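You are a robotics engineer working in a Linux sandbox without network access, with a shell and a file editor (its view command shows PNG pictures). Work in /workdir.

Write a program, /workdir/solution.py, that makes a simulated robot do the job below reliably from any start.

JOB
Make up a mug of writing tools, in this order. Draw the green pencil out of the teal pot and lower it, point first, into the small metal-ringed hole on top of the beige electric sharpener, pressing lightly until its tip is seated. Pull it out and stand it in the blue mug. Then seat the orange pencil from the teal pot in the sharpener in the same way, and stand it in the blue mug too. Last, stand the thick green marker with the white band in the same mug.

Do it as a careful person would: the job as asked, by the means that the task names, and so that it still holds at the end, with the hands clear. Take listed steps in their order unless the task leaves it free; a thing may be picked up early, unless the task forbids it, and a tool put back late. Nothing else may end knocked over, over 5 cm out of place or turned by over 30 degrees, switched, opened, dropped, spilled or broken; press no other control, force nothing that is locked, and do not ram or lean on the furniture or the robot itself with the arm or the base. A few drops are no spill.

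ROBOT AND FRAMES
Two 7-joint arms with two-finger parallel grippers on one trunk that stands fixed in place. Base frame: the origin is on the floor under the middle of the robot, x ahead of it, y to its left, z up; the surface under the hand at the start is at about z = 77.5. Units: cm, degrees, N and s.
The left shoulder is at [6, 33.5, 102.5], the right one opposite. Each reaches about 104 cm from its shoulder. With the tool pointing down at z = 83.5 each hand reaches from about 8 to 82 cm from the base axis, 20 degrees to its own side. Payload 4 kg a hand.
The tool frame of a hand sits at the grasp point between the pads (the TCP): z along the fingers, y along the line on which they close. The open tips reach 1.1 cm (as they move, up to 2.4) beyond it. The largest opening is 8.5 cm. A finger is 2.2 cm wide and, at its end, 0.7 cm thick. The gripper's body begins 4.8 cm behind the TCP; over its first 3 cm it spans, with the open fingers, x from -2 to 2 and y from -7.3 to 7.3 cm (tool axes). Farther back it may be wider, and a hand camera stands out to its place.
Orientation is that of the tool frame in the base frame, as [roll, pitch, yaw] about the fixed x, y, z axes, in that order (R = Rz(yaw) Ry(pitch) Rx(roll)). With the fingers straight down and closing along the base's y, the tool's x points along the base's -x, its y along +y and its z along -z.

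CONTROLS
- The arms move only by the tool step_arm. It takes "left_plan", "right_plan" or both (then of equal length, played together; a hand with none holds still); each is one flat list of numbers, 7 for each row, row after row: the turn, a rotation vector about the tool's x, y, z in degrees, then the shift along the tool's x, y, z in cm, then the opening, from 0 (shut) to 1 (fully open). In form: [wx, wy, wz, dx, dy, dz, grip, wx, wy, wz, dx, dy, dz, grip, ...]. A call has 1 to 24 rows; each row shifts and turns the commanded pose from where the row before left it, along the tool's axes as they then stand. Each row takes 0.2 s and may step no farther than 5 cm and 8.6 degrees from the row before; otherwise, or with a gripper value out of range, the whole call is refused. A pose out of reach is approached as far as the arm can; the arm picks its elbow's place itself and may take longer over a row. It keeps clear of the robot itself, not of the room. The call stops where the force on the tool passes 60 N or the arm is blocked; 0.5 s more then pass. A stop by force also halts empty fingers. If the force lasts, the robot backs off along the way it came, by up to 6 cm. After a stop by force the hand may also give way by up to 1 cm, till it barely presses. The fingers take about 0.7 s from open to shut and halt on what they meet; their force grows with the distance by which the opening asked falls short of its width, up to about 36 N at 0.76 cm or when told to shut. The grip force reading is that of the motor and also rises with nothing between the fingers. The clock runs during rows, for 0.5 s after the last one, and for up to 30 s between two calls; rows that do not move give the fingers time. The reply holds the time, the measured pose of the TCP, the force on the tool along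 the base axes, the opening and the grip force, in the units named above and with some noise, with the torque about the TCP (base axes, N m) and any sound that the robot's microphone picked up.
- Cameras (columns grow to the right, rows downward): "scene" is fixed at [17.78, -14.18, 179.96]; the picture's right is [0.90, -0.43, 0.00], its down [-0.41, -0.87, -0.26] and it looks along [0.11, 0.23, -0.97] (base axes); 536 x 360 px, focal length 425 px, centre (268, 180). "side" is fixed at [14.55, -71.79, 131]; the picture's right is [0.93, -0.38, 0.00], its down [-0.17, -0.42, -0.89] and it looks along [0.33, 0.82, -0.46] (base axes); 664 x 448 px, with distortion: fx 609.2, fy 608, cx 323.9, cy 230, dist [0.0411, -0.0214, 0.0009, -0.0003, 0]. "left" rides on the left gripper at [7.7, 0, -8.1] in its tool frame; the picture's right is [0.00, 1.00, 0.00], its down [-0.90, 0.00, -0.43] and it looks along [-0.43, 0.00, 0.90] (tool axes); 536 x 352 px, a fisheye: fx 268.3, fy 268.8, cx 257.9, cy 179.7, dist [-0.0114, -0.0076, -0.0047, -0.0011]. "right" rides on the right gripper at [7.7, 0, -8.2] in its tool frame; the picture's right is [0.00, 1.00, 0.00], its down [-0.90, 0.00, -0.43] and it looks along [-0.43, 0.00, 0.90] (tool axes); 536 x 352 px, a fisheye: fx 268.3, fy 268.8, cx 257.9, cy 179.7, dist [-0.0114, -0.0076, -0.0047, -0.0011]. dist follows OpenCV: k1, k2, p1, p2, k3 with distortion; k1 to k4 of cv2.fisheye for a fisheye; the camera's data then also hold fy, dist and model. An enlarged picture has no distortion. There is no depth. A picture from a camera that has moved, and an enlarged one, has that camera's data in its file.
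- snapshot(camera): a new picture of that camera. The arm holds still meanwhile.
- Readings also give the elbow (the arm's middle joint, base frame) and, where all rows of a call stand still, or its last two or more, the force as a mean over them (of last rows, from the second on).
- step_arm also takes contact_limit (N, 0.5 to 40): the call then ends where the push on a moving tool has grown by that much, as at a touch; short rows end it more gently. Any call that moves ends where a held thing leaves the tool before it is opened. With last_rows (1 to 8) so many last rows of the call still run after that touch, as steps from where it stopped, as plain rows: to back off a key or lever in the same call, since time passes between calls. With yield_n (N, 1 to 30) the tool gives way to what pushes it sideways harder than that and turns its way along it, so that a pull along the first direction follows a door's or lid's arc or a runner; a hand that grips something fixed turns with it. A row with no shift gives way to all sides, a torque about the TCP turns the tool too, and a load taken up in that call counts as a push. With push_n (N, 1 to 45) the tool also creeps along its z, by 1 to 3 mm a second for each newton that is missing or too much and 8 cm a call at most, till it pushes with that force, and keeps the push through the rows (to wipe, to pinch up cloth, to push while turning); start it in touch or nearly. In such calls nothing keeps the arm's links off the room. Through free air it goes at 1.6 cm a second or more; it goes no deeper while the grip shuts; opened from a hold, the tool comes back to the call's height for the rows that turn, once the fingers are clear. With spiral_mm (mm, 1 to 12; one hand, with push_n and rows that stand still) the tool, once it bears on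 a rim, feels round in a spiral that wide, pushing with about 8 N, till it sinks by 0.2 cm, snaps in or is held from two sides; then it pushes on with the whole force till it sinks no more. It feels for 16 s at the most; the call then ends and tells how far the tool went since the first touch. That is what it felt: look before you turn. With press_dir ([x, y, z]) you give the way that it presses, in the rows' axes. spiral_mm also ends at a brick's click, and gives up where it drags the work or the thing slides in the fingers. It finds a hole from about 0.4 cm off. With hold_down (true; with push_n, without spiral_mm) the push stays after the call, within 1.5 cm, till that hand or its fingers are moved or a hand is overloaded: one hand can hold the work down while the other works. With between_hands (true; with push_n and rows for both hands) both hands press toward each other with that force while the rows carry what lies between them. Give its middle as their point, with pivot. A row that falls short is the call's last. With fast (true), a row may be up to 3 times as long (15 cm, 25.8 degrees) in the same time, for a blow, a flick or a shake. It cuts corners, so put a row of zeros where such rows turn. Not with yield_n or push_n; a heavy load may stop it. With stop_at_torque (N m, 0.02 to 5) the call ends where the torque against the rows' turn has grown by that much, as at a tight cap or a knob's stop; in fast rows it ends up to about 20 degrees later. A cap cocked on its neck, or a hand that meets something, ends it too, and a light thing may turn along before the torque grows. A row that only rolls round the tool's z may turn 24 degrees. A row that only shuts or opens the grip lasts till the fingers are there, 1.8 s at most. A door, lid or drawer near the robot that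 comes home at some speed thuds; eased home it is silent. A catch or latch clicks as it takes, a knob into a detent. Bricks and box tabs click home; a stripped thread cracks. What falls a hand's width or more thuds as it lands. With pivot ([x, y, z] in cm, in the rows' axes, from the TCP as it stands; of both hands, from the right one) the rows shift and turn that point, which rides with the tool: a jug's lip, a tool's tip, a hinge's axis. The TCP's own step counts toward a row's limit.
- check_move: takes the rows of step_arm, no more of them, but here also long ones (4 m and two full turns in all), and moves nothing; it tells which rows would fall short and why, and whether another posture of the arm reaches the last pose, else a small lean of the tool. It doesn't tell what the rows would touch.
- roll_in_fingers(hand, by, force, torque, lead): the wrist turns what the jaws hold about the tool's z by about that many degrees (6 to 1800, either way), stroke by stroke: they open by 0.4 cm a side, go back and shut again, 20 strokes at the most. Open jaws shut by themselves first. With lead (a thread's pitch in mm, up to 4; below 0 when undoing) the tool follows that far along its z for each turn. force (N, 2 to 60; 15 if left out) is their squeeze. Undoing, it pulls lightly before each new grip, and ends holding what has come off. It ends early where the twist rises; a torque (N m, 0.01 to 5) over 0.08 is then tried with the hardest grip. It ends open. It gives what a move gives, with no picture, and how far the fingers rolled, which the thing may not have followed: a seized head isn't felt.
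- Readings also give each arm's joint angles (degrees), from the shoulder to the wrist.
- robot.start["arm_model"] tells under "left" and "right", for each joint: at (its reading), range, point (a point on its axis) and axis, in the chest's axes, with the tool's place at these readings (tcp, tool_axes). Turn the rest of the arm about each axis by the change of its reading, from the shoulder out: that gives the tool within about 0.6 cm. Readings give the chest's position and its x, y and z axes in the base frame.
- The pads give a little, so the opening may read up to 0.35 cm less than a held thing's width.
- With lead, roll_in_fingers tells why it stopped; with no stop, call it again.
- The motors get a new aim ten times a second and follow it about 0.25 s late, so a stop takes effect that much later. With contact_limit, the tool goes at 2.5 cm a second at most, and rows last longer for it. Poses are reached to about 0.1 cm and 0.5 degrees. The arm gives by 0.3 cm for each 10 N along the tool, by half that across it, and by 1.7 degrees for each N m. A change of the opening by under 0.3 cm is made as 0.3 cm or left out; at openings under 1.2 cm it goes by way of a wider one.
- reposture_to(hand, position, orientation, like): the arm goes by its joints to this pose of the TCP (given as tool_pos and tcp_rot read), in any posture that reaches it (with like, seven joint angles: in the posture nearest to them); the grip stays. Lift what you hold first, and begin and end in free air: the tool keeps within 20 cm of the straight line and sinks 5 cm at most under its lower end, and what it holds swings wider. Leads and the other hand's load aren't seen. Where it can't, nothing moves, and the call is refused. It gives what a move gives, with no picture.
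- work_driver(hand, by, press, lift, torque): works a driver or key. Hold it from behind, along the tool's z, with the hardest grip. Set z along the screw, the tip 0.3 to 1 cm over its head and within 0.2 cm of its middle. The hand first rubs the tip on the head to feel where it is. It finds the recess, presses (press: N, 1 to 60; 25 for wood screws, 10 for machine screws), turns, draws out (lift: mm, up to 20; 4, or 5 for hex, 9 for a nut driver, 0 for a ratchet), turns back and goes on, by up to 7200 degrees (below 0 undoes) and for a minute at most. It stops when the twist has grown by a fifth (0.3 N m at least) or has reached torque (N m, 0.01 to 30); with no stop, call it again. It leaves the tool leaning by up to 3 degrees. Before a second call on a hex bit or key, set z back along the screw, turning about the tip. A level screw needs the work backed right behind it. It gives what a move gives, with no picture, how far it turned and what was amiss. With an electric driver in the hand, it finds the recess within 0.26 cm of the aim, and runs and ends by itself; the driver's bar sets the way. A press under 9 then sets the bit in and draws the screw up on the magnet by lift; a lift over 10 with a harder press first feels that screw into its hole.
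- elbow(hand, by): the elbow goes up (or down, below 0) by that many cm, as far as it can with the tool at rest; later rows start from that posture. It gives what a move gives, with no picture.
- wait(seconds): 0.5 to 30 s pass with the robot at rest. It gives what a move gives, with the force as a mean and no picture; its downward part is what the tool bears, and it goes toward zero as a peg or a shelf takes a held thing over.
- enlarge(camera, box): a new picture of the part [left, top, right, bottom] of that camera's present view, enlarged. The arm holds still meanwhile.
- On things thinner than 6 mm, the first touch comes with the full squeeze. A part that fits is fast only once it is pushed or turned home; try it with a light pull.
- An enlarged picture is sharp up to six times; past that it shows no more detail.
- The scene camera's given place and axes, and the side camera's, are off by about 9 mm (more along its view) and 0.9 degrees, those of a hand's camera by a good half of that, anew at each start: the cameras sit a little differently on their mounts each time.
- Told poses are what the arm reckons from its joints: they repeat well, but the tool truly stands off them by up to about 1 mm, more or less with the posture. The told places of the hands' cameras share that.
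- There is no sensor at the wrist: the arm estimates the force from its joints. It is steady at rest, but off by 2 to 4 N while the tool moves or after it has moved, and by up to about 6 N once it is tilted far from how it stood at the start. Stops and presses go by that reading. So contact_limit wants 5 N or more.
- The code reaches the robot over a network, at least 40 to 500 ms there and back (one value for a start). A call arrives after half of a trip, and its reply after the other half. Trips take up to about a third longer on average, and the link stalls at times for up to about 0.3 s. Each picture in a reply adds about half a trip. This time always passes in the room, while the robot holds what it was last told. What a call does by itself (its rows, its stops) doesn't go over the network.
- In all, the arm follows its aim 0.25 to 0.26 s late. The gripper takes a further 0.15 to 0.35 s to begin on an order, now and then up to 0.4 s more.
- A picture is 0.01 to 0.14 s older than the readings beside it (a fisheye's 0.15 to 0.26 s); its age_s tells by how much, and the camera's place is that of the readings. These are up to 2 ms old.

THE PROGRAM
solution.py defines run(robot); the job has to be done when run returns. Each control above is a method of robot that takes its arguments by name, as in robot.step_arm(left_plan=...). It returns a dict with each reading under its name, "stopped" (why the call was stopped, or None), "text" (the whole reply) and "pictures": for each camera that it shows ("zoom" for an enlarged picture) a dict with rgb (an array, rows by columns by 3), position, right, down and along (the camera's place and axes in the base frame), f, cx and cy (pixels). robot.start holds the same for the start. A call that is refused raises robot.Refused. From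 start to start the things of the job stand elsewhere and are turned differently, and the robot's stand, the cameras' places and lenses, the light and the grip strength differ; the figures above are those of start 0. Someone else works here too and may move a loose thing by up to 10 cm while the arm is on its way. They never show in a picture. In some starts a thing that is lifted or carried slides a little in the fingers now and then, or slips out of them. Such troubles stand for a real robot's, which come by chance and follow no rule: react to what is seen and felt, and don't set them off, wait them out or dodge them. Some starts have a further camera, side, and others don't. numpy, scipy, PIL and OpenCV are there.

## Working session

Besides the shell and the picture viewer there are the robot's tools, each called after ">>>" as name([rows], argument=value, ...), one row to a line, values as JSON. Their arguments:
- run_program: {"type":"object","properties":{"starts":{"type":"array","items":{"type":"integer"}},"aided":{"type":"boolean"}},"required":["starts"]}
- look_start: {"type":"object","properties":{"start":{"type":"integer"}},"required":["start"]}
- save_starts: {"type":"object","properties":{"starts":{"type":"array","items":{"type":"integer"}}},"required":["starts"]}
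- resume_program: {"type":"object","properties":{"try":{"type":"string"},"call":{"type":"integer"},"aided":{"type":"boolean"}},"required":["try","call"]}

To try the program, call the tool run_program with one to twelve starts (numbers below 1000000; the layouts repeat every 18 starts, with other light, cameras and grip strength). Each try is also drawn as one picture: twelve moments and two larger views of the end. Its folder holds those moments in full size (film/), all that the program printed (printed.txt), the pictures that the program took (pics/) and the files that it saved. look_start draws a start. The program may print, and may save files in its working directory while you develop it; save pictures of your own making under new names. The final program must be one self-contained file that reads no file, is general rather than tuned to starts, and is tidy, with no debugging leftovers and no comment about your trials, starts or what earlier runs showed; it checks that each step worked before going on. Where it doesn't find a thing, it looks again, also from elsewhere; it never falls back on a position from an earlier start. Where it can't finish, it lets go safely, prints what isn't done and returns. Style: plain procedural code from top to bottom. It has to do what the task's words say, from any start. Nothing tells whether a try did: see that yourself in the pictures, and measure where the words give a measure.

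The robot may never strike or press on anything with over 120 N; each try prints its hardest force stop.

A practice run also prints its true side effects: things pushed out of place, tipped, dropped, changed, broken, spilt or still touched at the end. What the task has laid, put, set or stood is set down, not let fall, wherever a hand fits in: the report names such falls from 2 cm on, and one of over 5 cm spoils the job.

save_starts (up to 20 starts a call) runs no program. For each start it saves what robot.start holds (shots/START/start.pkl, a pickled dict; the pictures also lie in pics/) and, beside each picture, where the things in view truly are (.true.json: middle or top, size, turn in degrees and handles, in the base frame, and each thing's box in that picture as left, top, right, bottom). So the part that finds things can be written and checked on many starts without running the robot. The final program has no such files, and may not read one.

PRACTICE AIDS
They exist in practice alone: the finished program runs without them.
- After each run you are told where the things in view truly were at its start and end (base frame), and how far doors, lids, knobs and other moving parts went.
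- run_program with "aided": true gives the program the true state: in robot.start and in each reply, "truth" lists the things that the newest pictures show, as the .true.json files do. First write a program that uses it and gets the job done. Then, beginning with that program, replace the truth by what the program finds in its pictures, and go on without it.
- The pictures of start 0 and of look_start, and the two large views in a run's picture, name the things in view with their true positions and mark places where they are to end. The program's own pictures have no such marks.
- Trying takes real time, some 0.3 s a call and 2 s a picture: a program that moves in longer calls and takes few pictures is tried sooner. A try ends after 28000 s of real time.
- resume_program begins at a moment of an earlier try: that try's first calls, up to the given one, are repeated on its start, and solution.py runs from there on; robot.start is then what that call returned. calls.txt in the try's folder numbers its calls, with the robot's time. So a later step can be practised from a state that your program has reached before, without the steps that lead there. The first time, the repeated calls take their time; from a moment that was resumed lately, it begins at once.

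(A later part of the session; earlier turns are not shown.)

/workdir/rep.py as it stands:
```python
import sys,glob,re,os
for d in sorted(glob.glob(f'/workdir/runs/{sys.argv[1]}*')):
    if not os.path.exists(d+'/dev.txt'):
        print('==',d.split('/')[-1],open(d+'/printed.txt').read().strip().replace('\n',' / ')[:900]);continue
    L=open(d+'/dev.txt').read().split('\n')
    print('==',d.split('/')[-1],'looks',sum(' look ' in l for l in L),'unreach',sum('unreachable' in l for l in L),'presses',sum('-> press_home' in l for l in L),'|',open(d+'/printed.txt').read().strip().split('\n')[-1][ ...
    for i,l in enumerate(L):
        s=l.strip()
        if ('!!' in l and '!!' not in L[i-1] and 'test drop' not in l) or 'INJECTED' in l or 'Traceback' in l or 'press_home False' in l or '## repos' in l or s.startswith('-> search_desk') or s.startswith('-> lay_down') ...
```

```bash
cd /workdir && cat src/40_vision.py src/50_looking.py
```

```text
# ---------------------------------------------------------------- reading pictures

def project(view, points):
    offset = np.asarray(points, float) - view["position"]
    depth = np.maximum(offset @ view["along"], 1e-3)
    x, y = offset @ view["right"] / depth, offset @ view["down"] / depth
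    radius = np.hypot(x, y) + 1e-9
    scale = 1.0
    if view.get("model") == "fisheye":
        t = np.arctan(radius)
        scale = t * np.polyval([*view["dist"][::-1], 1.0], t * t) / radius
    return np.stack([view["cx"] + view["f"] * x * scale,
                     view["cy"] + view.get("fy", view["f"]) * y * scale], -1)


def sight_line(view, pixel):
    return unit(view["along"] + view["right"] * (pixel[0] - view["cx"]) / view["f"]
                + view["down"] * (pixel[1] - view["cy"]) / view["f"])


def sample(view, image, points):
    """The image's values where the points appear; NaN outside the picture."""
    pixels = project(view, points)
    values = map_coordinates(image, pixels.reshape(-1, 2).T[::-1], order=1, cval=np.nan)
    return values.reshape(pixels.shape[:-1])


def mean_seen(values, least=0.3):
    """Mean over the last axis of the values that are in the picture; 0 where too few are."""
    seen = np.isfinite(values).sum(-1)
    return np.nansum(values, -1) / np.maximum(seen, 1) * (seen >= least * values.shape[-1])


def with_colours(picture, desk_colour):
    logs = np.log(cv2.GaussianBlur(picture["rgb"].astype(np.float32), (0, 0), 1.0) + 6)
    return dict(picture, redness=logs[..., 0] - logs[..., 1] - np.float32(desk_colour[0]),
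                blueness=logs[..., 2] - logs[..., 1] - np.float32(desk_colour[1]))


def colour_mask(view, colour):
    mask = np.ones_like(view["redness"])
    for image, (low, high) in zip((view["redness"], view["blueness"]), COLOURS[colour]):
        mask *= np.clip(0.5 + np.minimum(image - low, high - image) / 0.08, 0, 1)
    return mask


def level_grid(centre, half, step):
    ticks = np.arange(-half, half + step / 2, step)
    x, y = np.meshgrid(ticks, ticks)
    return centre + np.stack([x, y, np.zeros_like(x)], -1)


def best_on_grid(score, centre, half, steps):
    """The level point near centre with the highest score, searched coarse to fine."""
    for step in steps:
        grid = level_grid(centre, half, step).reshape(-1, 3)
        scores = score(grid)
        centre, half = grid[np.argmax(scores)], 1.5 * step
    return centre, float(scores.max())


def find_cup(cup, view, around, reach):
    """The centre of the pot's or the mug's rim and how well it fits, or None."""
    paint = colour_mask(view, cup["colour"])
    edge = np.clip((view["blueness"] - 0.11) / 0.2, 0, 1) * (view["redness"] < 0.05)
    radius, rim = cup["radius"], cup["rim"]
    turns = np.arange(0.0, 360.0, 10.0)
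    front, back = np.cos(np.radians(turns)) > 0.4, np.cos(np.radians(turns)) < 0.1

    def score(centres):
        to_camera = view["position"] - centres
        spokes = heading(np.degrees(np.arctan2(to_camera[:, 1], to_camera[:, 0]))[:, None] + turns)

        def circle(image, r, below=0.0, part=slice(None)):
            return sample(view, image, centres[:, None] + r * spokes[:, part] - below * UP)

        wall = sum(mean_seen(circle(paint, radius, below, front)) for below in (0.5, 3.0)) / 2
        outside = mean_seen(circle(paint, radius + 0.6, 0.0, back))
        if cup is POT:
            return mean_seen(circle(paint, radius - 0.25)) + wall / 2 - outside - mean_seen(
                circle(paint, radius + 1.5, 0.0, back))
        lip = np.maximum(circle(edge, radius - 0.05), circle(edge, radius + 0.1))
        inside = np.maximum(circle(edge, radius - 0.35), circle(edge, radius - 0.9))
        return mean_seen(lip - inside, 0.4) + wall / 3 - outside / 2

    centre, best = best_on_grid(score, at_height(around, rim), reach, (0.25, 0.07))
    return (centre, best) if best > 0.45 else None


def find_ring(view, around, reach):
    """The centre of the sharpener's grey ring, or None."""
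    grey = np.clip(view["blueness"], -0.1, 0.25)
    spokes = heading(np.arange(0.0, 360.0, 7.5))

    def score(centres):
        def circle(r):
            return sample(view, grey, centres[:, None] + r * spokes)

        edge = RING_WIDTH / 2
        ring = (circle(RING_RADIUS - edge / 2) + circle(RING_RADIUS + edge / 2)) / 2
        beside = np.maximum(circle(RING_RADIUS - 2 * edge), circle(RING_RADIUS + 2 * edge))
        return mean_seen(np.clip(ring - beside, -0.08, 0.08), 0.6) / 0.08

    centre, best = best_on_grid(score, at_height(around, RING_HEIGHT), reach, (0.2, 0.05))
    if best < 0.35:
        return None
    radii = np.arange(0.5, 1.85, 0.02)
    for _ in range(3):
        profile = sample(view, grey, centre + radii[None, :, None] * spokes[:, None])
        inside = np.abs(radii - RING_RADIUS) < RING_WIDTH / 4
        level = np.median(profile[:, inside], axis=1, keepdims=True)
        housing = np.median(profile[:, radii > 1.65], axis=1, keepdims=True)
        usable = (level - housing)[:, 0] > 0.04
        if usable.sum() < len(spokes) / 2:
            return None
        on_ring = np.clip((profile - housing) / (level - housing + 1e-6), 0, 1)[usable]
        outer = RING_RADIUS + 0.02 * on_ring[:, radii > RING_RADIUS].sum(1)
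        inner = RING_RADIUS - 0.02 * on_ring[:, radii < RING_RADIUS].sum(1)
        along = spokes[usable, :2]
        stretch = np.column_stack([along[:, 0] ** 2 - along[:, 1] ** 2, along[:, 0] * along[:, 1]])
        fit = least_squares(lambda p: along @ p[:2] + p[2] + stretch @ p[3:] - (outer + inner) / 2,
                            [0, 0, RING_RADIUS, 0, 0], loss="cauchy", f_scale=0.02)
        centre = centre + [*fit.x[:2], 0.0]
    return centre, best


def disc(radius):
    return cv2.getStructuringElement(cv2.MORPH_ELLIPSE, (2 * int(radius) + 1,) * 2)


def eraser_pixels(view, around):
    size = 0.7 * view["f"] / apart(view["position"], around)
    mask = cv2.morphologyEx((colour_mask(view, "pink") > 0.5).astype(np.uint8), cv2.MORPH_OPEN, disc(0.2 * size))
    _, _, stats, centres = cv2.connectedComponentsWithStats(mask)
    return [centre for (_, _, width, height, area), centre in zip(stats[1:], centres[1:])
            if 0.3 * size ** 2 < area and max(width, height) < 2.3 * size]


def find_erasers(views, around, slack):
    """Erasers near a point that several views agree on: (place, {view number: pixel}) each."""
    pixels = [eraser_pixels(view, around) for view in views]
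    found = []
    for i, j in itertools.combinations(range(len(views)), 2):
        for a, b in itertools.product(pixels[i], pixels[j]):
            point, misses = closest_to_lines([views[i]["position"], views[j]["position"]],
                                             [sight_line(views[i], a), sight_line(views[j], b)])
            if misses.max() > slack or apart(point[:2], around[:2]) > 11 or abs(point[2] - around[2]) > 7:
                continue
            seen = {}
            for k, view in enumerate(views):
                limit = 2 * slack * view["f"] / apart(view["position"], point)
                near = min(pixels[k], key=lambda p: apart(p, project(view, point)), default=None)
                if near is not None and apart(near, project(view, point)) < limit:
                    seen[k] = tuple(near)
            if len(seen) >= max(2, len(views) - 2):
                point, misses = closest_to_lines([views[k]["position"] for k in seen],
                                                 [sight_line(views[k], p) for k, p in seen.items()])
                found.append((misses.mean() / slack - len(seen), point, seen))
    erasers, used = [], set()
    for _, point, seen in sorted(found, key=lambda f: f[0]):
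        if not used & set(seen.items()):
            erasers.append((point, seen))
            used |= set(seen.items())
    return erasers


def remounted(view, error):
    """The view of a hand camera that sits off its told place by a shift and a turn in tool axes."""
    turn = Rotation.from_rotvec(view["tool"] @ error[3:], degrees=True)
    return dict(view, position=view["position"] + view["tool"] @ error[:3],
                **{axis: turn.apply(view[axis]) for axis in ("right", "down", "along")})


def fit_mount(views, erasers):
    """The mount error that makes the views agree on the erasers, and the misfit that is left."""
    def misses(error):
        moved = [remounted(view, error) for view in views]
        return np.concatenate([
            closest_to_lines([moved[k]["position"] for k in seen],
                             [sight_line(moved[k], p) for k, p in seen.items()])[1]
            for _, seen in erasers])

    fit = least_squares(lambda e: np.r_[misses(e) / 0.06, e / 0.4], np.zeros(6), loss="soft_l1")
    return fit.x, float(np.median(misses(fit.x)))


def trace_rod(thing, view, rod, stretch, slack):
    """Finds a rod's paint beside where it is expected.

    stretch is the part to look at, measured from the tip; slack is how far aside each end of
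    that part may lie. Gives points on the seen centre line: (first paint, last paint).
    """
    tip, up = rod
    across = unit(np.cross(up, tip - view["position"]))
    step, radius = 0.04, thing["radius"]
    along = np.arange(stretch[0], stretch[1], 0.1)
    half = int((max(slack) + 2.5 * radius) / step)
    aside = step * np.arange(-half, half + 1)
    strip = np.nan_to_num(sample(view, colour_mask(view, thing["colour"]),
                                 tip + along[:, None, None] * up + aside[None, :, None] * across))

    offsets = step * np.arange(-int(2 * radius / step), int(2 * radius / step) + 1)
    core, flank = np.abs(offsets) < 0.8 * radius, np.abs(offsets) > 1.35 * radius
    ridge = cv2.filter2D(strip, -1, (core / core.sum() - flank / flank.sum())[None])
    share = (along - along[0]) / (along[-1] - along[0])
    ends = np.array(list(itertools.product(*(np.arange(-s, s + 0.01, 0.12) for s in slack))))
    lines = ends[:, :1] * (1 - share) + ends[:, 1:] * share
    rows = np.arange(len(along))
    line = lines[np.argmax(ridge[rows, np.rint(lines / step).astype(int) + half].sum(1))]

    for _ in range(2):
        band = strip * (np.abs(aside - line[:, None]) < 1.7 * radius)
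        width = band.sum(1) * step
        painted = (width > radius) & (ridge[rows, np.rint(line / step).astype(int).clip(-half, half) + half] > 0.3)
        if painted.sum() < 25:
            return None
        middle = band[painted] @ aside / band[painted].sum(1)
        fit = least_squares(lambda p: np.polyval(p, along[painted]) - middle,
                            np.polyfit(along, line, 1), loss="cauchy", f_scale=0.03)
        line = np.polyval(fit.x, along)
    solid = np.flatnonzero(np.convolve(painted, np.ones(7), "valid") == 7)
    if len(solid) == 0:
        return None
    return [tip + along[i] * up + line[i] * across for i in (solid[0], solid[-1] + 6)]


def line_from_traces(traces, guess):
    """The line that several (view, trace) pairs show: its point nearest to the guessed tip, and its direction."""
    normals = np.array([unit(np.cross(a - view["position"], b - view["position"])) for view, (a, b) in traces])
    up = np.linalg.svd(normals)[2][-1]
    up = up * np.sign(up @ guess[1])
    levels = [normal @ view["position"] for normal, (view, _) in zip(normals, traces)]
    return np.linalg.lstsq(np.vstack([normals, up]), [*levels, up @ guess[0]], rcond=None)[0], up


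def along_line(line, view, point):
    """How far along the line the camera's sight line through the point passes it."""
    sight = unit(point - view["position"])
    return float((closest_to_lines([line[0], point], [line[1], sight])[0] - line[0]) @ line[1])


def refined(thing, views, guess, stretch):
    """The rod as its paint shows it in several views, if that agrees with the guess; else the guess."""
    traces = [(view, trace_rod(thing, view, guess, stretch, (0.6, 0.4))) for view in views]
    traces = [(view, trace) for view, trace in traces if trace]
    if len(traces) < 2:
        return guess
    rod = line_from_traces(traces, guess)
    agrees = apart(ends(thing, rod)[1], ends(thing, guess)[1]) < 0.5 and angle_between(rod[1], guess[1]) < 6
    return rod if agrees else guess


def find_standing(thing, views, erasers):
    """The rod of the pencil of this colour that hangs from one of the erasers, or None."""
    masks = [colour_mask(view, thing["colour"]) for view in views]
    ups = level_grid(UP, 1.0, 0.04).reshape(-1, 3)
    ups /= np.linalg.norm(ups, axis=1, keepdims=True)
    best, guess = 0.6, None
    for eraser in erasers:
        points = eraser - ups[:, None] * np.arange(2.5, 7.5, 0.5)[:, None]
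        scores = [mean_seen(sample(view, mask, points)) for view, mask in zip(views, masks)]
        scores = np.average(np.sort(scores, axis=0), axis=0, weights=[0.2] + [1.0] * (len(views) - 1))
        if scores.max() > best:
            best, up = scores.max(), unit(ups[scores > scores.max() - 0.02].mean(0))
            guess = (eraser - (thing["length"] - 0.3) * up, up)
    return guess and refined(thing, views, guess, (9.5, 16.0))


def marker_stands_in(cup, views):
    """Whether the views agree on something thick and green that sticks out of the cup."""
    points = np.vstack([level_grid(at_height(world[cup["name"]], cup["floor"] + z), 6.0, 0.25).reshape(-1, 3)
                        for z in (9.8, 10.6, 11.4)])
    spokes = 0.8 * MARKER["radius"] * heading(np.arange(0.0, 360.0, 30.0))[:, :2]
    scores = [mean_seen(sample(view, colour_mask(view, MARKER["colour"]),
                               points[:, None] + spokes @ np.array([view["right"], view["down"]])))
              for view in views]
    return np.mean(scores, axis=0).max() > 0.72


def is_painted(thing, along):
    return np.any([(along > a) & (along < b) for a, b in thing["paint"]], axis=0)


def find_lying(thing, view, around, reach):
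    """The middle of a rod that lies on the desk and the direction away from its tip, or None."""
    step, radius, length = 0.2, thing["radius"], thing["length"]
    grid = level_grid(at_height(around, DESK + radius), reach + length / 2, step)
    paint, pink = (np.nan_to_num(sample(view, cv2.blur(colour_mask(view, colour), (2, 2)), grid))
                   for colour in (thing["colour"], "pink"))
    if paint.sum() * step ** 2 < 3:
        return None
    kernel = level_grid(np.zeros(3), step * int(length / 2 / step + 6), step)
    best, found = 0.55, None
    for azimuth in np.arange(0.0, 360.0, 3.0):
        along = kernel @ heading(azimuth) + length / 2
        aside = np.abs(kernel @ heading(azimuth + 90))
        on_rod, core = (along > 0) & (along < length), aside < 0.75 * radius
        painted = core & is_painted(thing, along)
        bare = core & ~painted & (along > -1) & (along < length + 1)
        flank = on_rod & (aside > 1.3 * radius) & (aside < 1.3 * radius + 0.6)
        score = cv2.filter2D(paint, -1, painted / painted.sum() - flank / flank.sum() - 0.5 * bare / bare.sum())
        if thing is not MARKER:
            eraser = core & on_rod & (along > length - 0.7)
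            score += 0.2 * cv2.filter2D(pink, -1, eraser / eraser.sum())
        place = np.unravel_index(np.argmax(score), score.shape)
        if score[place] > best:
            best, found = score[place], (grid[place], heading(azimuth))
    return found


def find_loose(thing, views, around):
    """The rod of a thing near a point, however it lies or leans, or None.

    Lines are tried through pairs of points at which several views show thin streaks of its colour.
    """
    step, radius, length = 0.3, thing["radius"], thing["length"]
    streaks = [cv2.morphologyEx(colour_mask(view, thing["colour"]), cv2.MORPH_TOPHAT,
                                disc(2.5 * radius * view["f"] / apart(view["position"], around))) for view in views]
    grid = np.vstack([level_grid(at_height(around, DESK + z), 18.0, step).reshape(-1, 3)
                      for z in np.arange(radius, 22.0, step)])
    votes = sum(sample(view, streak, grid) > 0.5 for view, streak in zip(views, streaks))
    cloud, odds = grid[votes > 1], 12.0 ** votes[votes > 1]
    if len(cloud) < 20:
        return None
    pinks = [colour_mask(view, "pink") for view in views]
    marks, along = np.arange(-1.5, length + 1.5, step), np.arange(-length - 1.5, length + 1.5, step)
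    painted, eraser = is_painted(thing, marks), (marks > length - 0.8) & (marks < length) & (thing is not MARKER)
    best, guess = 0.72, None
    for a, b in np.random.default_rng(0).choice(cloud, (1500, 2), p=odds / odds.sum()):
        if not 2.5 < apart(a, b) < length:
            continue
        up, ridges, pink = unit(b - a), [], 0.0
        points = a + along[:, None] * up
        for view, streak, mask in zip(views, streaks, pinks):
            across = 1.8 * radius * unit(np.cross(up, a - view["position"]))
            left, middle, right = np.nan_to_num([sample(view, streak, points + side * across) for side in (-1, 0, 1)])
            ridges.append(middle - np.maximum(left, right))
            pink = pink + np.nan_to_num(sample(view, mask, points))
        seen = np.sort(ridges, axis=0)[-3:].mean(0) * (points[:, 2] > DESK - 0.3)
        scores = np.correlate(seen, (painted - 0.5 * ~painted) / painted.sum()) + 0.02 * np.correlate(pink, eraser)
        if scores.max() > best:
            best, guess = scores.max(), (points[np.argmax(scores)] - marks[0] * up, up)
    return guess and refined(thing, views, guess, (0.0, length))


# ---------------------------------------------------------------- looking round

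def look(hand, points, margin):
    """An enlarged picture of the points and their surroundings, from where the hand is."""
    command("wait", seconds=0.5)
    (place, axes), camera = tool_pose(hand), arms[hand]["camera"]
    points = (np.atleast_2d(points) - place) @ axes
    pixels = project(camera, points)
    spare = margin * camera["f"] / np.linalg.norm(points - camera["position"], axis=1, keepdims=True)
    size = np.array(camera["rgb"].shape[1::-1])
    low = np.clip((pixels - spare).min(0), 0, size - 40)
    high = np.clip((pixels + spare).max(0), low + 40, size)
    picture = command("enlarge", camera=hand, box=[int(edge) for edge in (*low, *high)])["pictures"]["zoom"]
    return remounted(with_colours(dict(picture, tool=axes), arms[hand]["desk_colour"]), arms[hand]["mount_error"])


def aiming_pose(hand, target, azimuth, tilt, distance, beside=0.0):
    axes, camera = pointing(azimuth, tilt), arms[hand]["camera"]
    return target + beside * axes[:, 1] - axes @ (camera["position"] + distance * camera["along"]), axes


def look_at(target, turn, tilt, distance, margin):
    """A picture of the target, with the hand turned by about so much from the arm's direction.

    A held thing hides the middle of the picture, so with one the camera aims beside the target.
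    """
    choices = sorted(itertools.product(range(0, 50, 10), (0, -15, 15, -30, -50)), key=lambda c: c[0] + abs(c[1]) / 2)
    azimuth, beside = arm_azimuth(target) + turn, 13.0 if held else 0.0
    poses = [aiming_pose(worker, target, azimuth + aside, tilt + flatter, distance, beside)
             for flatter, aside in choices]
    travel(worker, [[raised(worker, pose, held)] for pose in poses])
    if not held and arms[worker]["opening"] < FULL_OPENING:
        set_opening(FULL_OPENING)
    return look(worker, target, margin)


def lookouts_from(place):
    return sorted(LOOKOUTS, key=lambda spot: apart(spot[:2], place[:2]))


def search(find, first):
    """Looks over the desk, nearest lookout first, till a second and closer look confirms a find."""
    park(watcher)
    lookouts = [at_height(first, DESK + 5.0)] + lookouts_from(first)
    for spot, (turn, tilt) in itertools.product(lookouts, ((40, -10), (90, 5))):
        try:
            found = find(look_at(spot, turn, tilt, 40.0, 19.0), spot, 17.0)
            found = found and find(look_at(found[0], turn + 20, tilt, 32.0, 11.0), found[0], 3.0)
        except Setback:
            check_grip()
            continue
        if found:
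            return found
    return None


def search_for_cup(cup, first):
    found = search(lambda *where: find_cup(cup, *where), first)
    if not found:
        raise NotFound(f"the {cup['name']} is not to be seen")
    world[cup["name"]] = found[0]


def search_for_ring(first):
    found = search(find_ring, first)
    if not found:
        raise NotFound("the sharpener is not to be seen")
    world["ring"] = found[0]


def views_round(cup, stations, tolerance):
    """Pictures of a cup from several sides, all taken while it stood in one place."""
    for _ in range(4):
        views, centres = [], []
        for station in stations:
            views.append(look_at(world[cup["name"]] + 4.0 * UP, *station, 10.0))
            found = find_cup(cup, views[-1], world[cup["name"]], 3.0)
            if not found or (centres and apart(found[0], centres[0]) > tolerance):
                search_for_cup(cup, world[cup["name"]])
                break
            centres.append(found[0])
        else:
            world[cup["name"]] = np.mean(centres, axis=0)
            return views
    raise Setback(f"the {cup['name']} does not keep still")


def calibrate_camera():
    """Finds how the working hand's camera sits on its mount, from the erasers in the pot."""
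    for turn in (0, 12, 24):
        arms[worker]["mount_error"] = np.zeros(6)
        stations = [(20 + turn, -8, 28.0), (25 + turn, 25, 20.0), (60 + turn, 5, 32.0),
                    (100 + turn, 25, 22.0), (110, -8, 22.0)]
        views, error = views_round(POT, stations, 3.5), np.zeros(6)
        for slack in (1.0, 0.4, 0.2):
            erasers = find_erasers([remounted(view, error) for view in views], world["pot"] + 7.5 * UP, slack)
            if len(erasers) < 3:
                break
            error, misfit = fit_mount(views, erasers)
        else:
            if misfit < 0.06:
                arms[worker]["mount_error"] = error
                return
    raise Setback("the hand's camera could not be calibrated")


def inspect(cup, turn=0):
    """Looks at a cup from three sides and notes the pencils in it; gives the views and their erasers."""
    widest = np.interp(apart(world[cup["name"]][:2], arms[worker]["shoulder"][:2]), [55.0, 82.0], [102.0, 55.0])
    turns = np.linspace(15.0, widest, 3) + turn
    views = views_round(cup, list(zip(turns, (22, 14, 22), (27.0,) * 3)), 1.2)
    centre, other = world[cup["name"]], world["pot" if cup is MUG else "mug"]
    erasers = [point for point, _ in find_erasers(views, centre + 7.5 * UP, 0.25)]
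    pencils = []
    for top in (point - centre for point in erasers if apart(point[:2], centre[:2]) < apart(point[:2], other[:2])):
        on_rim = heading(azimuth_of(top)) * (cup["bore"] - PENCIL["radius"])
        pencils.append((top + unit(on_rim - top) * PENCIL["length"], top + 0.3 * UP))
    world["pencils"][cup["name"]] = pencils
    return views, erasers


def find_in_cup(thing, cup, views, erasers):
    """Whether the thing stands in the cup, and its rod if it is a pencil."""
    if thing is MARKER:
        return cup is MUG and marker_stands_in(cup, views), None
    rod = find_standing(thing, views, erasers)
    inside = rod is not None and apart(rod[0][:2], world[cup["name"]][:2]) < cup["radius"] + 1.0
    return inside and rod[0][2] < cup["floor"] + 2.0, rod


def missing_from_mug():
    sight = inspect(MUG)
    return [thing for thing in JOB if not find_in_cup(thing, MUG, *sight)[0]]


def measure_loose(thing, spot):
    """The rod of a thing near the spot as views from four sides show it, or None."""
    spot, views = at_height(spot, DESK + 6.0), []
    for turn, tilt in ((-10, 15), (25, -20), (70, 15), (120, 5)):
        with contextlib.suppress(Setback):
            views.append(look_at(spot, turn, tilt, 36.0, 17.0))
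    return find_loose(thing, views, spot) if len(views) > 2 else None


def search_desk(thing, near):
    """The rod of a thing that is in neither cup, or None."""
    found = search(lambda *where: find_lying(thing, *where), near)
    if not found:
        return next(filter(None, (measure_loose(thing, spot) for spot in [near] + lookouts_from(near)[:3])), None)
    undisturbed = thing is MARKER and not world["tried"]
    return (None if undisturbed else measure_loose(thing, found[0])) or lying_at(thing, *found)


def locate(thing, cups, near):
    """Where the thing is: the cup that it stands in (None if in neither) and its rod."""
    for turn in (0, 18):
        for cup in cups:
            inside, rod = find_in_cup(thing, cup, *inspect(cup, turn))
            if inside:
                return cup, rod
        rod = search_desk(thing, near)
        if rod:
            return None, rod
        cups = (MUG, POT)
    raise NotFound(f"the {thing['name']} is not to be seen")
```

```bash
cd /workdir && python3 rep.py 015 | head -60; python3 rep.py 012 | head -40; cat runs/016_start0/printed.txt; sed -n 135,262p runs/016_start0/dev.txt | cut -c1-190
```

```text
== 015_start0 looks 267 unreach 10 presses 3 | Not done: the marker still has to be stood in the mug.
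   116 INJECTED DROP in hole
   219 -> search_desk [[74.98 -3.05 82.78] [-0.  0.  1.]]
   288 !! stand_in Setback('stopped in row 19 (right hand): the held thing left the tool; the commanded pose is now the measured one')
   333 -> search_desk [[41.79 19.51 77.93] [-0.05  1.    0.  ]]
   352 -> take_lying False
   358 -> lay_down [ 52.97 -13.17  77.94]
   382 -> search_desk [[ 52.72 -22.15  77.89] [0.01 1.   0.  ]]
   401 -> take_lying True
   468 INJECTED DROP orange pencil [ 60.11  -3.22 113.16]
   518 -> search_desk [[59.71 -4.09 77.76] [ 0.87 -0.46  0.16]]
   537 -> take_lying False
   543 -> lay_down [45.05 10.86 77.99]
   565 -> search_desk [[51.76  5.1  77.89] [-0.77  0.64 -0.  ]]
   584 -> take_lying True
   639 !! stand_in Setback('stopped in row 10 (right hand): the held thing left the tool; the commanded pose is now the measured one')
   684 -> search_desk [[63.14  7.6  77.7 ] [-0.37  0.93  0.01]]
   689 !! take_lying Setback('the right hand cannot reach')
   736 -> search_desk [[63.12  7.64 77.72] [-0.37  0.93  0.01]]
   741 !! take_lying Setback('the right hand cannot reach')
   788 -> search_desk [[63.09  7.63 77.73] [-0.37  0.93  0.01]]
   793 !! take_lying Setback('the right hand cannot reach')
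   838 -> search_desk [[63.11  7.58 77.81] [-0.37  0.93  0.01]]
   843 !! take_lying Setback('the right hand cannot reach')
   888 -> search_desk [[63.05  7.79 77.74] [-0.37  0.93  0.01]]
   893 !! take_lying Setback('the right hand cannot reach')
   941 -> search_desk [[63.13  7.69 77.66] [-0.37  0.93  0.01]]
   946 !! take_lying Setback('the right hand cannot reach')
   994 -> search_desk [[63.1   7.59 77.82] [-0.37  0.93  0.01]]
   999 !! take_lying Setback('the right hand cannot reach')
   1047 -> search_desk [[63.04  7.68 77.84] [-0.37  0.93  0.01]]
   1067 !! close_on Setback('the fingers missed the orange pencil')
   1113 -> search_desk [[63.09  7.68 77.79] [-0.37  0.93  0.01]]
   1118 !! take_lying Setback('the right hand cannot reach')
   1166 -> search_desk [[63.17  7.54 77.74] [-0.37  0.93  0.01]]
   1171 !! take_lying Setback('the right hand cannot reach')
   1219 -> search_desk [[63.14  7.65 77.77] [-0.37  0.93  0.01]]
   1224 !! take_lying Setback('the right hand cannot reach')
   1270 -> search_desk [[63.11  7.71 77.74] [-0.37  0.93  0.01]]
   1275 !! take_lying Setback('the right hand cannot reach')
   1320 -> search_desk [[63.13  7.7  77.75] [-0.37  0.93  0.01]]
   1325 !! take_lying Setback('the right hand cannot reach')
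== 015_start10 looks 110 unreach 1 presses 3 | Both pencils were seated in the sharpener, and all three things stand 
   87 INJECTED DROP green pencil [ 65.9   -5.6  113.18]
   135 -> search_desk [[97.48  7.75 77.88] [-0.89 -0.45  0.  ]]
   154 -> take_lying False
   160 -> lay_down [44.98  2.89 77.96]
   181 -> search_desk [[48.62 -4.83 77.84] [-0.42  0.91 -0.01]]
   200 -> take_lying True
   247 INJECTED DROP in hole
   303 -> search_desk [[70.08 -2.98 82.79] [0.01 0.01 1.  ]]
   543 -> search_desk [[34.07 -8.69 78.25] [-0. -1.  0.]]
   562 -> take_lying True
== 015_start11 looks 146 unreach 8 presses 3 | Both pencils were seated in the sharpener, and all three things stand 
   75 INJECTED DROP green pencil [ 46.11  -8.96 113.  ]
   126 -> search_desk [[47.45 -9.91 77.72] [ 0.79 -0.61  0.01]]
   136 !! look_again Setback('the green pencil is not where it was')
   189 -> search_desk [[47.38 -9.91 77.75] [ 0.79 -0.61  0.01]]
   208 -> take_lying False
   215 -> lay_down [ 45.02 -21.25  78.53]
== 012_start13 looks 122 unreach 1 presses 2 | Both pencils were seated in the sharpener, and all three things stand 
   81 INJECTED SHIFT ring [0.11 2.55 0.  ]
   185 INJECTED SHIFT pot [-4.32 -6.26  0.  ]
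   191 !! draw_out Setback('the orange pencil is not where it was')
   289 INJECTED SHIFT mugorange pencil [-0.18 -8.12  0.  ]
   307 !! stand_in Setback('the mug is not where it was')
   323 !! stand_in Setback('the orange pencil slid in the fingers')
   384 -> search_desk [[34.09 -3.85 78.25] [-0. -1.  0.]]
   386 INJECTED SHIFT marker [-0.64  7.05  0.  ]
   395 !! look_again Setback('the marker is not where it was')
   427 -> search_desk [[34.39 -3.95 78.25] [ 0. -1.  0.]]
   445 -> take_lying True
   446 INJECTED SLIDE
   447 INJECTED SHIFT mugmarker [-2.59  4.34  0.  ]
   464 !! stand_in Setback('the marker slid in the fingers')
   534 !! search_for_cup NotFound('the mug is not to be seen')
   551 !! stand_in Setback('the marker slid in the fingers')
   569 !! stand_in Setback('the mug is not where it was')
== 012_start2 looks 159 unreach 277 presses 0 | Not done: the marker still has to be stood in the mug.
   75 INJECTED SHIFT ring [-4.14  1.23  0.  ]
   114 ## reposture_to [  15    8  -11   79  -19   78 -124] [11.81, -32.0, 144.1] [42.02, -5.01, 117.47] t 146.5 None
   146 ## reposture_to [  18    8   -8   80  -20   78 -124] [11.71, -31.79, 144.19] [41.98, -4.94, 117.46] t 165.7 None
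   160 ## reposture_to [  14    8  -12   80  -19   78 -124] [11.6, -32.11, 144.2] [42.01, -5.01, 117.52] t 171.6 None
   219 ## reposture_to [  13    8  -13   80  -19   78 -124] [11.59, -32.3, 144.19] [41.94, -5.07, 117.48] t 227.4 None
   226 !! search_for_ring NotFound('the sharpener is not to be seen')
   253 !! search_for_ring Setback('the green pencil left the fingers')
   304 -> search_desk [[ 55.62 -11.99  77.81] [ 0.31 -0.95 -0.  ]]
   323 -> take_lying False
   324 INJECTED SLIDE
   330 -> lay_down [ 48.99 -26.12  77.96]
   350 -> search_desk [[ 49.05 -37.01  77.84] [0.01 1.   0.  ]]
   369 -> take_lying True
   407 ## reposture_to [  15    8  -10   80  -19   78 -124] [11.79, -31.98, 144.2] [42.11, -5.04, 117.45] t 503.2 None
   435 !! search_for_ring Setback('the green pencil left the fingers')
   486 -> search_desk [[55.51 -6.39 77.95] [0.53 0.84 0.09]]
   505 -> take_lying False
   512 -> lay_down [ 48.97 -10.24  78.29]
   534 -> search_desk [[ 51.26 -14.94  78.03] [ 0.46  0.89 -0.01]]
   553 -> take_lying False
   559 -> lay_down [ 48.96 -10.1   77.98]
green pencil: test drop
orange pencil: test drop
Both pencils were seated in the sharpener, and all three things stand in the mug.
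       -> find_ring [[75.01 -3.   87.6 ] 0.72]
       -> find_ring [[75.44 -3.36 87.6 ] 0.89]
        grip [ 7.39  0.03 12.78] [-28.03   0.01 -49.97] tip-ring [-0.    0.21  1.71] ring [75.01 -3.   87.6 ]
   stand_in mug
     unreachable left [ 42.   66.  118.5]
     mv l 22 [ 42.23  66.17 118.44] az-85 t0 [-53  29 -24  44  12 108 166] w 8.52 t 150.5 
     ## elbow [  19   49   12   39  -33   72 -129] [75.13, -2.96, 104.09] t 152.2 None
     mv r 2 [ 51.81  12.82 112.96] az81 t24 [  42   34   11   49  -24   81 -136] w 0.0 t 157.8 
     INJECTED DROP green pencil [ 56.51   9.7  113.08]
     !! stand_in Setback('test drop')
   locate green pencil [pot mug] [51.03 11.51 98.29]
     inspect pot 0
       mv r 11 [ 35.42 -13.11 105.15] az54 t22 [  42   -7   15  116  -10   52 -148] w 0.0 t 163.4 
       mv r 2 [ 35.42 -13.09 105.16] az54 t22 [  42   -7   15  116  -10   52 -148] w 8.52 t 165.4 
       look 26 right
       -> find_cup [[40.85 -5.14 87.5 ] 1.25]
       mv r 6 [ 42.2  -12.99 106.39] az96 t14 [ 37  12  23  92 -19  76 -92] w 8.52 t 168.9 
       look 27 right
       -> find_cup [[41.1  -5.14 87.5 ] 1.27]
       mv r 6 [ 48.73 -11.32 105.13] az141 t22 [ 23  33  14  66 -24  97 -49] w 8.52 t 172.3 
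       look 28 right
       -> find_cup [[41.6  -5.28 87.5 ] 1.14]
     -> inspect [[view view view] [[39.79 -0.4  95.14] [39.56 -9.54 95.12] [36.34 -4.94 95.12] [45.11 -2.24 95.16]]]
        pencils [41.18 -5.18 87.5 ] [array([-1.4,  4.8,  7.9]), array([-1.6, -4.4,  7.9]), array([-4.8,  0.2,  7.9]), array([3.9, 2.9, 8. ])]
     -> find_standing None
     inspect mug 0
       mv r 14 [ 27.62  21.93 104.64] az86 t22 [  78   25   21   80  -21   58 -146] w 8.52 t 177.5 
       look 29 right
       -> find_cup [[28.45 31.8  87.  ] 1.00]
       mv r 5 [ 31.95  24.95 105.78] az119 t14 [  65   42   13   46  -21   87 -118] w 8.52 t 180.6 
       look 30 right
       -> find_cup [[28.38 31.9  87.  ] 1.13]
       mv r 3 [ 35.11  24.65 104.58] az134 t22 [ 55  46   6  41 -26  90 -98] w 8.52 t 183.5 
       look 31 right
       -> find_cup [[28.31 31.76 87.  ] 1.13]
     -> inspect [[view view view] []]
        pencils [28.38 31.82 87.  ] []
     -> find_standing None
     search_desk green pencil [51.03 11.51 98.29]
       mv r 10 [ 50.26   2.07 110.55] az-68 t0 [  47   38   23   43  -14  101 -126] w 8.52 t 188.1 
       look 32 right
       -> find_lying [[45.03 18.31 77.88] [-0.71  0.71  0.  ]]
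       mv r 5 [ 47.43  12.83 103.85] az-94 t0 [  53   47   17   37  -12   97 -110] w 8.52 t 191.9 
       look 33 right
       -> find_lying [[45.03 18.31 77.88] [-0.71  0.71  0.  ]]
       mv r 40 [ 35.03   8.8  105.08] az44 t15 [ 27  23 -45  86  24  65 148] w 8.52 t 203.0 
       look 34 right
       ## elbow [ 33  21 -35  86  19  63 152] [35.02, 8.79, 105.12] t 205.7 None
       mv r 44 [ 43.4   10.68 107.86] az33 t0 [  62   40   33   46  -21   98 -141] w 8.52 t 215.9 
       look 35 right
       ## elbow [  58   39   24   46  -15   97 -144] [43.43, 10.68, 107.89] t 218.6 None
       mv r 7 [ 52.56   6.81 105.1 ] az123 t15 [ 36  44   9  42 -22  95 -88] w 8.52 t 220.9 
       look 36 right
       mv r 2 [ 50.42   9.99 106.99] az124 t5 [ 45  47  13  32 -15 102 -96] w 8.52 t 223.4 
       look 37 right
       -> measure_loose [[51.4  12.19 77.6 ] [-0.71  0.7  -0.  ]]
     -> search_desk [[51.4  12.19 77.6 ] [-0.71  0.7  -0.  ]]
   -> locate [None [[51.4  12.19 77.6 ] [-0.71  0.7  -0.  ]]]
   -> lying_grips <69>
   take_lying green pencil [[51.4  12.19 77.6 ] [-0.71  0.7  -0.  ]]
     mv r 2 [ 50.37  10.06 107.1 ] az123 t5 [ 45  47  13  32 -15 102 -96] w 3.32 t 227.7 
     -> lying_grips <69>
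     mv r 26 [ 45.53  17.97 103.95] az136 t25 [ 34  54 -25  31  -5  96  86] w 3.32 t 234.4 
     mv r 18 [45.6  17.82 86.27] az136 t25 [ 31  59 -25  54  -4  70  92] w 3.32 t 242.1 
     look_again green pencil [[51.4  12.19 77.6 ] [-0.71  0.7  -0.  ]]
       look 38 right
       -> find_lying [[45.12 18.16 77.88] [-0.71  0.71  0.  ]]
     -> look_again [[51.35 11.93 77.88] [-0.71  0.71  0.  ]]
     mv r 11 [45.55 17.65 81.19] az135 t25 [ 30  62 -25  58  -3  64  94] w 3.32 t 246.6 
     mv r 15 [45.6  17.68 80.17] az135 t25 [ 30  63 -25  58  -3  63  94] w 3.32 t 249.6 stopped in row 12 (right hand): the force on the tool changed by as much as was asked; the commanded p
     mv r 1 [45.6  17.67 80.32] az135 t25 [ 30  63 -25  58  -3  63  94] w 3.32 t 250.4 
     close_on green pencil [[51.35 11.93 77.88] [-0.71  0.71  0.  ]] [0.00 17.60]
       mv r 2 [45.6  17.66 80.35] az135 t25 [ 30  63 -25  58  -3  63  94] w 0.8 t 252.1 
       look 39 right
       -> seen_aside [0.07 view [[49.79 13.63 77.88] [39.96 23.31 77.88]]]
     mv r 3 [45.63 17.74 81.78] az135 t25 [ 30  62 -25  57  -3  64  94] w 0.8 t 254.7 
   -> take_lying False
   lay_down
     mv r 14 [45.6  10.56 84.41] az164 t25 [ 27  63 -29  50   4  83 120] w 0.72 t 258.3 
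     mv r 14 [45.6  10.71 80.56] az165 t25 [ 27  66 -29  52   5  80 120] w 0.72 t 261.7 
     mv r 2 [45.58 10.71 80.37] az165 t25 [ 27  66 -29  52   5  79 120] w 2.4 t 263.4 
     mv r 4 [45.66 10.6  84.3 ] az165 t25 [ 28  63 -29  50   5  84 119] w 2.4 t 264.8 
   -> lay_down [44.93 10.9  78.09]
   locate green pencil [] [44.93 10.9  78.09]
     search_desk green pencil [44.93 10.9  78.09]
       ## elbow [ 36  60  -4  51 -16  85 130] [45.67, 10.62, 84.34] t 266.6 None
       mv r 40 [ 44.91   6.45 111.72] az-91 t10 [  60   46   46   29  -26  117 -126] w 2.4 t 276.0 
       mv r 2 [ 44.91   6.45 111.73] az-92 t10 [  60   46   46   29  -26  117 -126] w 8.52 t 277.8 
       look 40 right
       -> find_lying [[44.93 11.3  77.88] [-0.97  0.26  0.  ]]
       ## elbow [  57   46   35   28  -18  116 -128] [44.9, 6.47, 111.72] t 281.3 None
       mv r 4 [ 45.76   9.03 100.47] az-71 t11 [  63   46   31   50  -12   93 -110] w 8.52 t 282.9 
       look 41 right
       -> find_lying [[44.93 11.3  77.88] [-0.97  0.26  0.  ]]
       ## elbow [  59   44   19   50   -4   92 -115] [45.77, 9.01, 100.44] t 285.9 None
       mv r 39 [ 34.15   2.56 105.03] az39 t15 [ 15  16 -51  95  21  62 148] w 8.52 t 295.1 
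       look 42 right
       ## elbow [ 29  12 -30  96  13  60 155] [34.16, 2.57, 105.05] t 298.0 None
       mv r 44 [ 43.99   7.98 108.85] az-107 t10 [  58   47   33   31  -18  114 -145] w 8.52 t 308.2 
       look 43 right
       ## elbow [  54   46   18   30   -8  113 -149] [44.01, 7.98, 108.87] t 311.1 None
       mv r 7 [ 51.67  -0.73 105.12] az119 t15 [ 29  35   4  58 -17  88 -86] w 8.52 t 313.3 
       look 44 right
       mv r 3 [ 52.35   4.81 107.05] az137 t5 [ 37  44   3  37  -7 100 -77] w 8.52 t 316.2 
       look 45 right
       -> measure_loose [[53.42  8.8  77.56] [-0.96  0.28 -0.01]]
     -> search_desk [[53.42  8.8  77.56] [-0.96  0.28 -0.01]]
   -> locate [None [[53.42  8.8  77.56] [-0.96  0.28 -0.01]]]
   -> lying_grips <81>
   take_lying green pencil [[53.42  8.8  77.56] [-0.96  0.28 -0.01]]
     mv r 2 [ 52.36   4.81 107.11] az137 t5 [ 37  44   3  36  -7 100 -77] w 3.36 t 320.3 
     -> lying_grips <81>
     mv r 8 [ 41.62  12.2  100.2 ] az-17 t45 [  84   38   16   80   39   67 -104] w 3.36 t 322.8 
     mv r 15 [41.55 12.38 86.07] az-16 t45 [  85   49   18   88   42   52 -118] w 3.36 t 329.1 
     look_again green pencil [[53.42  8.8  77.56] [-0.96  0.28 -0.01]]
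       look 46 right
       -> find_lying [[44.97 11.06 77.88] [-0.97  0.26  0.  ]]
     -> look_again [[53.47  8.78 77.88] [-0.97  0.26  0.  ]]
     mv r 10 [41.49 11.96 81.06] az-15 t45 [  85   54   18   90   45   46 -124] w 3.36 t 333.8 
     mv r 15 [41.41 11.95 80.05] az-15 t45 [  85   55   18   90   45   45 -125] w 3.36 t 336.7 stopped in row 11 (right hand): the force on the tool changed by as much as was asked; the comm
     mv r 1 [41.41 11.94 80.12] az-15 t45 [  85   55   18   90   45   45 -124] w 3.36 t 337.6 
     close_on green pencil [[53.47  8.78 77.88] [-0.97  0.26  0.  ]] [0.00 17.60]
       mv r 2 [41.4  11.97 80.16] az-15 t45 [  85   55   18   90   45   46 -124] w 0.8 t 339.2 
       look 47 right
       -> seen_aside [0.03 view [[52.01  9.12 77.88] [41.1  12.08 77.88]]]
     mv r 3 [41.42 11.95 81.71] az-15 t45 [  85   53   18   90   44   47 -123] w 0.8 t 341.8 
   -> take_lying True
   stand_in mug
```

```bash
cd /workdir && sed -n 262,300p runs/016_start0/dev.txt | cut -c1-220; echo ......; sed -n 461,500p runs/016_start0/dev.txt | cut -c1-220; grep -n "heard" runs/016_start*/dev.txt | cut -c1-260
```

```text
   stand_in mug
     mv r 18 [ 26.93  30.4  111.11] az140 t38 [ 52  48 -13  33 -28  92 -94] w 0.8 t 346.6 
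     look 48 right
     -> seen_aside [0.02 view [[ 26.71  31.69 100.07] [ 25.91  31.68 105.31]]]
     -> grip_is_unchanged True
     mv r 7 [ 26.9   30.44 102.07] az140 t38 [ 50  49 -13  50 -28  78 -85] w 0.8 t 352.3 
     look 49 right
     -> find_cup [[28.29 31.8  87.  ] 1.16]
     -> cup_shift [-0.09 -0.02  0.  ]
     mv r 1 [ 26.77  30.41 102.17] az139 t38 [ 50  48 -14  51 -28  77 -85] w 0.8 t 354.5 
     mv r 21 [26.79 30.34 91.7 ] az139 t38 [ 49  53 -14  62 -29  64 -77] w 0.8 t 359.3 
     mv r 7 [26.79 30.37 90.92] az139 t38 [ 49  53 -14  62 -30  63 -76] w 0.8 t 361.4 
     look 50 right
     -> find_cup [[28.26 31.77 87.  ] 0.84]
     -> cup_shift [-0.02 -0.02  0.  ]
     mv r 2 [26.79 30.39 90.71] az139 t38 [ 49  53 -14  62 -30  63 -76] w 2.36 t 364.1 
     mv r 10 [ 27.05  29.13 100.06] az140 t38 [ 49  48 -14  56 -29  74 -82] w 2.32 t 366.8 
   locate green pencil [mug] [28.26 31.77 87.  ]
     inspect mug 0
       mv r 10 [ 27.62  22.12 104.69] az86 t22 [  71   25   11   79  -16   57 -150] w 2.32 t 369.7 
       mv r 2 [ 27.58  22.11 104.69] az85 t22 [  72   25   11   79  -16   57 -150] w 8.48 t 371.7 
       look 51 right
       -> find_cup [[28.49 31.82 87.  ] 0.95]
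       mv r 5 [ 31.8   24.95 105.75] az118 t14 [  62   41    4   46  -15   86 -121] w 8.48 t 374.9 
       look 52 right
       -> find_cup [[28.38 31.68 87.  ] 1.09]
       mv r 3 [ 34.98  24.72 104.64] az133 t22 [  52   46   -3   41  -20   89 -101] w 8.48 t 377.6 
       look 53 right
       -> find_cup [[28.31 31.75 87.  ] 1.10]
     -> inspect [[view view view] [[23.62 31.61 95.33]]]
        pencils [28.39 31.75 87.  ] [array([-4.8, -0.1,  8.6])]
     -> find_standing [[27.1  31.65 78.39] [-0.2  -0.    0.98]]
   -> locate [mug [[27.1  31.65 78.39] [-0.2  -0.    0.98]]]
 -> bring_to_mug True
 bring_to_mug orange pencil [marker green pencil] [pot]
   locate orange pencil [pot] [41.18 -5.18 87.5 ]
     inspect pot 0
       mv r 13 [ 35.57 -13.05 105.28] az54 t22 [  43   -7   16  116  -10   52 -148] w 8.48 t 382.5 
       look 54 right
......
   -> take_lying True
   stand_in mug
     mv r 20 [ 28.3   26.68 110.46] az114 t51 [ 44  28  -8  80 -50  56 -85] w 0.68 t 575.2 
     look 83 right
     -> seen_aside [0.06 view [[27.75 30.23 99.83] [ 27.6   29.79 102.89]]]
     -> grip_is_unchanged True
     mv r 6 [ 28.21  26.79 101.64] az114 t50 [ 42  34 -12  89 -56  47 -72] w 0.68 t 581.5 
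     look 84 right
     -> find_cup [[28.39 31.8  87.  ] 0.97]
     -> cup_shift [-0.02  0.05  0.  ]
     mv r 1 [ 28.18  26.74 101.63] az113 t50 [ 43  33 -11  89 -55  46 -73] w 0.68 t 583.7 
     mv r 21 [28.13 26.83 91.2 ] az114 t50 [ 40  43 -17  95 -64  36 -56] w 0.68 t 588.6 
     mv r 8 [28.2  26.81 90.48] az113 t50 [ 39  44 -18  95 -65  36 -54] w 0.68 t 591.0 stopped in row 8 (right hand): the force on the tool changed by as much as was asked; the commanded pose now lies on the row's line, 
     look 85 right
     -> find_cup [[28.29 32.28 87.  ] 0.73]
     -> cup_shift [-0.09  0.48  0.  ]
     mv r 2 [28.17 26.78 90.47] az113 t50 [ 39  44 -18  95 -65  35 -54] w 2.4 t 594.0 
     mv r 10 [28.66 23.71 99.1 ] az114 t50 [ 38  34 -14  94 -58  45 -65] w 2.4 t 596.8 
   locate orange pencil [mug] [28.29 32.28 87.  ]
     inspect mug 0
       mv r 8 [ 27.64  22.52 104.49] az86 t22 [  83   27   30   79  -27   60 -142] w 2.4 t 599.9 
       mv r 2 [ 27.62  22.52 104.46] az86 t22 [  83   27   30   79  -27   60 -142] w 8.52 t 601.6 
       look 86 right
       -> find_cup [[28.48 31.75 87.  ] 0.94]
       ## elbow [  72   26   13   78  -17   57 -149] [27.64, 22.54, 104.51] t 604.5 None
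       mv r 5 [ 31.87  25.43 105.72] az117 t14 [  62   42    6   45  -16   86 -121] w 8.52 t 606.4 
       look 87 right
       -> find_cup [[28.41 31.68 87.  ] 1.05]
       mv r 3 [ 34.95  25.21 104.65] az133 t22 [  53   46   -1   40  -21   89 -101] w 8.52 t 609.1 
       look 88 right
       -> find_cup [[28.34 31.68 87.  ] 1.03]
     -> inspect [[view view view] [[26.88 26.95 95.26] [23.62 31.62 95.33]]]
        pencils [28.41 31.71 87.  ] [array([-1.5, -4.8,  8.6]), array([-4.8, -0.1,  8.6])]
     -> find_standing [[27.62 30.8  78.41] [-0.04 -0.22  0.97]]
   -> locate [mug [[27.62 30.8  78.41] [-0.04 -0.22  0.97]]]
 -> bring_to_mug True
 bring_to_mug marker [marker green pencil orange pencil] [pot]
   locate marker [pot] [41.17 -5.09 87.5 ]
     inspect pot 0
       mv r 13 [ 35.58 -12.88 105.13] az54 t22 [  44   -7   17  116  -10   51 -148] w 8.52 t 614.6 
```

```bash
cd /workdir && head -30 runs/016_start0/calls.txt | cut -c1-200; ls runs/016_start0/film; grep -n -i "drop\|fell\|thud" runs/016_start0/calls.txt | head
```

```text
1 0.1 s check_move
2 0.3 s check_move
3 4.5 s step_arm
4 5.5 s elbow
5 5.6 s check_move
6 11.1 s step_arm
7 14.9 s step_arm
8 16.0 s wait
9 16.2 s enlarge
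10 16.6 s check_move
11 19.0 s step_arm
12 20.1 s wait
13 20.3 s enlarge
14 20.5 s check_move
15 23.1 s step_arm
16 24.3 s wait
17 24.4 s enlarge
18 24.6 s check_move
19 26.5 s step_arm
20 27.6 s wait
21 27.8 s enlarge
22 28.0 s check_move
23 30.1 s step_arm
24 31.2 s wait
25 31.4 s enlarge
26 31.6 s check_move
27 33.4 s step_arm
28 34.5 s wait
29 34.7 s enlarge
30 34.9 s check_move
00_0s.png
01_37s.png
02_62s.png
03_98s.png
04_122s.png
05_169s.png
06_211s.png
07_308s.png
08_387s.png
09_535s.png
10_626s.png
11_717s.png
```

```bash
cd /workdir && diff <(sed -n '/^import random/,$p' runs/015_start10/solution.py) <(sed -n '/^import random/,$p' runs/016_start0/solution.py); python3 rep.py 015 | tail -n +56 | cut -c1-160 | head -70
```

```text
11,12c11,12
<     if hand == HAND and held and not k and len(path) > 12 and _drops[0] < MOST and not _quiet[0] and _rng.random() < CHANCE:
<         xs = [i for i in range(1, len(path) - 3) if path[i][0][2] > 97 and XLO < path[i][0][0] < XHI]
---
>     if hand == "right" and held and not k and len(path) > 12 and _drops[0] < MOST and not _quiet[0] and _rng.random() < CHANCE:
>         xs = [i for i in range(1, len(path) - 3) if path[i][0][2] > 97 and XLO < path[i][0][0] < XHI and path[i][0][1] > YLO]
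25c25
<     if ok and not _inhole[0] and _rng.random() < 0.5:
---
>     if ok and not _inhole[0] and _rng.random() < HOLE:
27c27
<         p = tool_pose(); set_opening(3.0); follow(HAND, straight_path(p, shifted(p, 8 * UP - 2 * p[1][:, 2]), 1.0), contact_limit=30); set_opening(0.0)
---
>         p = tool_pose(); set_opening(3.0); follow(worker, straight_path(p, shifted(p, 8 * UP - 2 * p[1][:, 2]), 1.0), contact_limit=30); set_opening(0.0)
30c30
< SEED, MOST, CHANCE, XLO, XHI = 11, 1, 0.3, 0, 66
---
> SEED, MOST, CHANCE, XLO, XHI, YLO, HOLE = 12, 2, 0.8, 42, 66, 8, 0
   126 -> search_desk [[47.45 -9.91 77.72] [ 0.79 -0.61  0.01]]
   136 !! look_again Setback('the green pencil is not where it was')
   189 -> search_desk [[47.38 -9.91 77.75] [ 0.79 -0.61  0.01]]
   208 -> take_lying False
   215 -> lay_down [ 45.02 -21.25  78.53]
   237 -> search_desk [[ 53.74 -23.38  77.91] [-0.97  0.23  0.12]]
   256 -> take_lying False
   262 -> lay_down [53.01 -5.28 78.84]
   283 -> search_desk [[ 56.81 -13.15  77.85] [-0.43  0.9  -0.  ]]
   302 -> take_lying True
   348 INJECTED DROP in hole
   452 -> search_desk [[75.09 -2.93 82.81] [ 0.05 -0.    1.  ]]
   702 -> search_desk [[39.12 -8.77 78.25] [-0. -1.  0.]]
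   720 -> take_lying True
== 015_start14 looks 108 unreach 9 presses 3 | Both pencils were seated in the sharpener, and all three things stand 
   259 INJECTED DROP in hole
   325 -> search_desk [[69.98  2.02 82.48] [-0. -0.  1.]]
   446 -> search_desk [[34.03 -3.74 78.25] [-0. -1.  0.]]
   464 -> take_lying True
   467 INJECTED DROP marker [ 33.52  -1.95 106.86]
   503 -> search_desk [[29.62  3.05 78.25] [-0.5  -0.87  0.  ]]
   521 -> take_lying False
   527 -> lay_down [ 49.   -16.2   78.39]
   538 -> search_desk [[ 49.2  -22.1   78.25] [0. 1. 0.]]
   556 -> take_lying True
   567 ## reposture_to [  15    8  -10   80  -19   78 -124] [11.7, -32.0, 144.2] [42.0, -5.0, 117.56] t 769.8 None
== 015_start17 looks 108 unreach 1 presses 3 | Both pencils were seated in the sharpener, and all three things stand 
   76 INJECTED DROP green pencil [ 46.57  -8.17 113.07]
   126 -> search_desk [[50.57 -7.69 77.9 ] [ 1.   -0.07 -0.01]]
   145 -> take_lying False
   152 -> lay_down [ 48.99 -21.22  78.02]
   174 -> search_desk [[ 48.94 -30.12  77.68] [0. 1. 0.]]
   193 -> take_lying True
   239 INJECTED DROP in hole
   295 -> search_desk [[70.   -2.93 82.49] [-0.05  0.04  1.  ]]
   528 -> search_desk [[33.99 -8.73 78.25] [-0. -1.  0.]]
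   547 -> take_lying True
```

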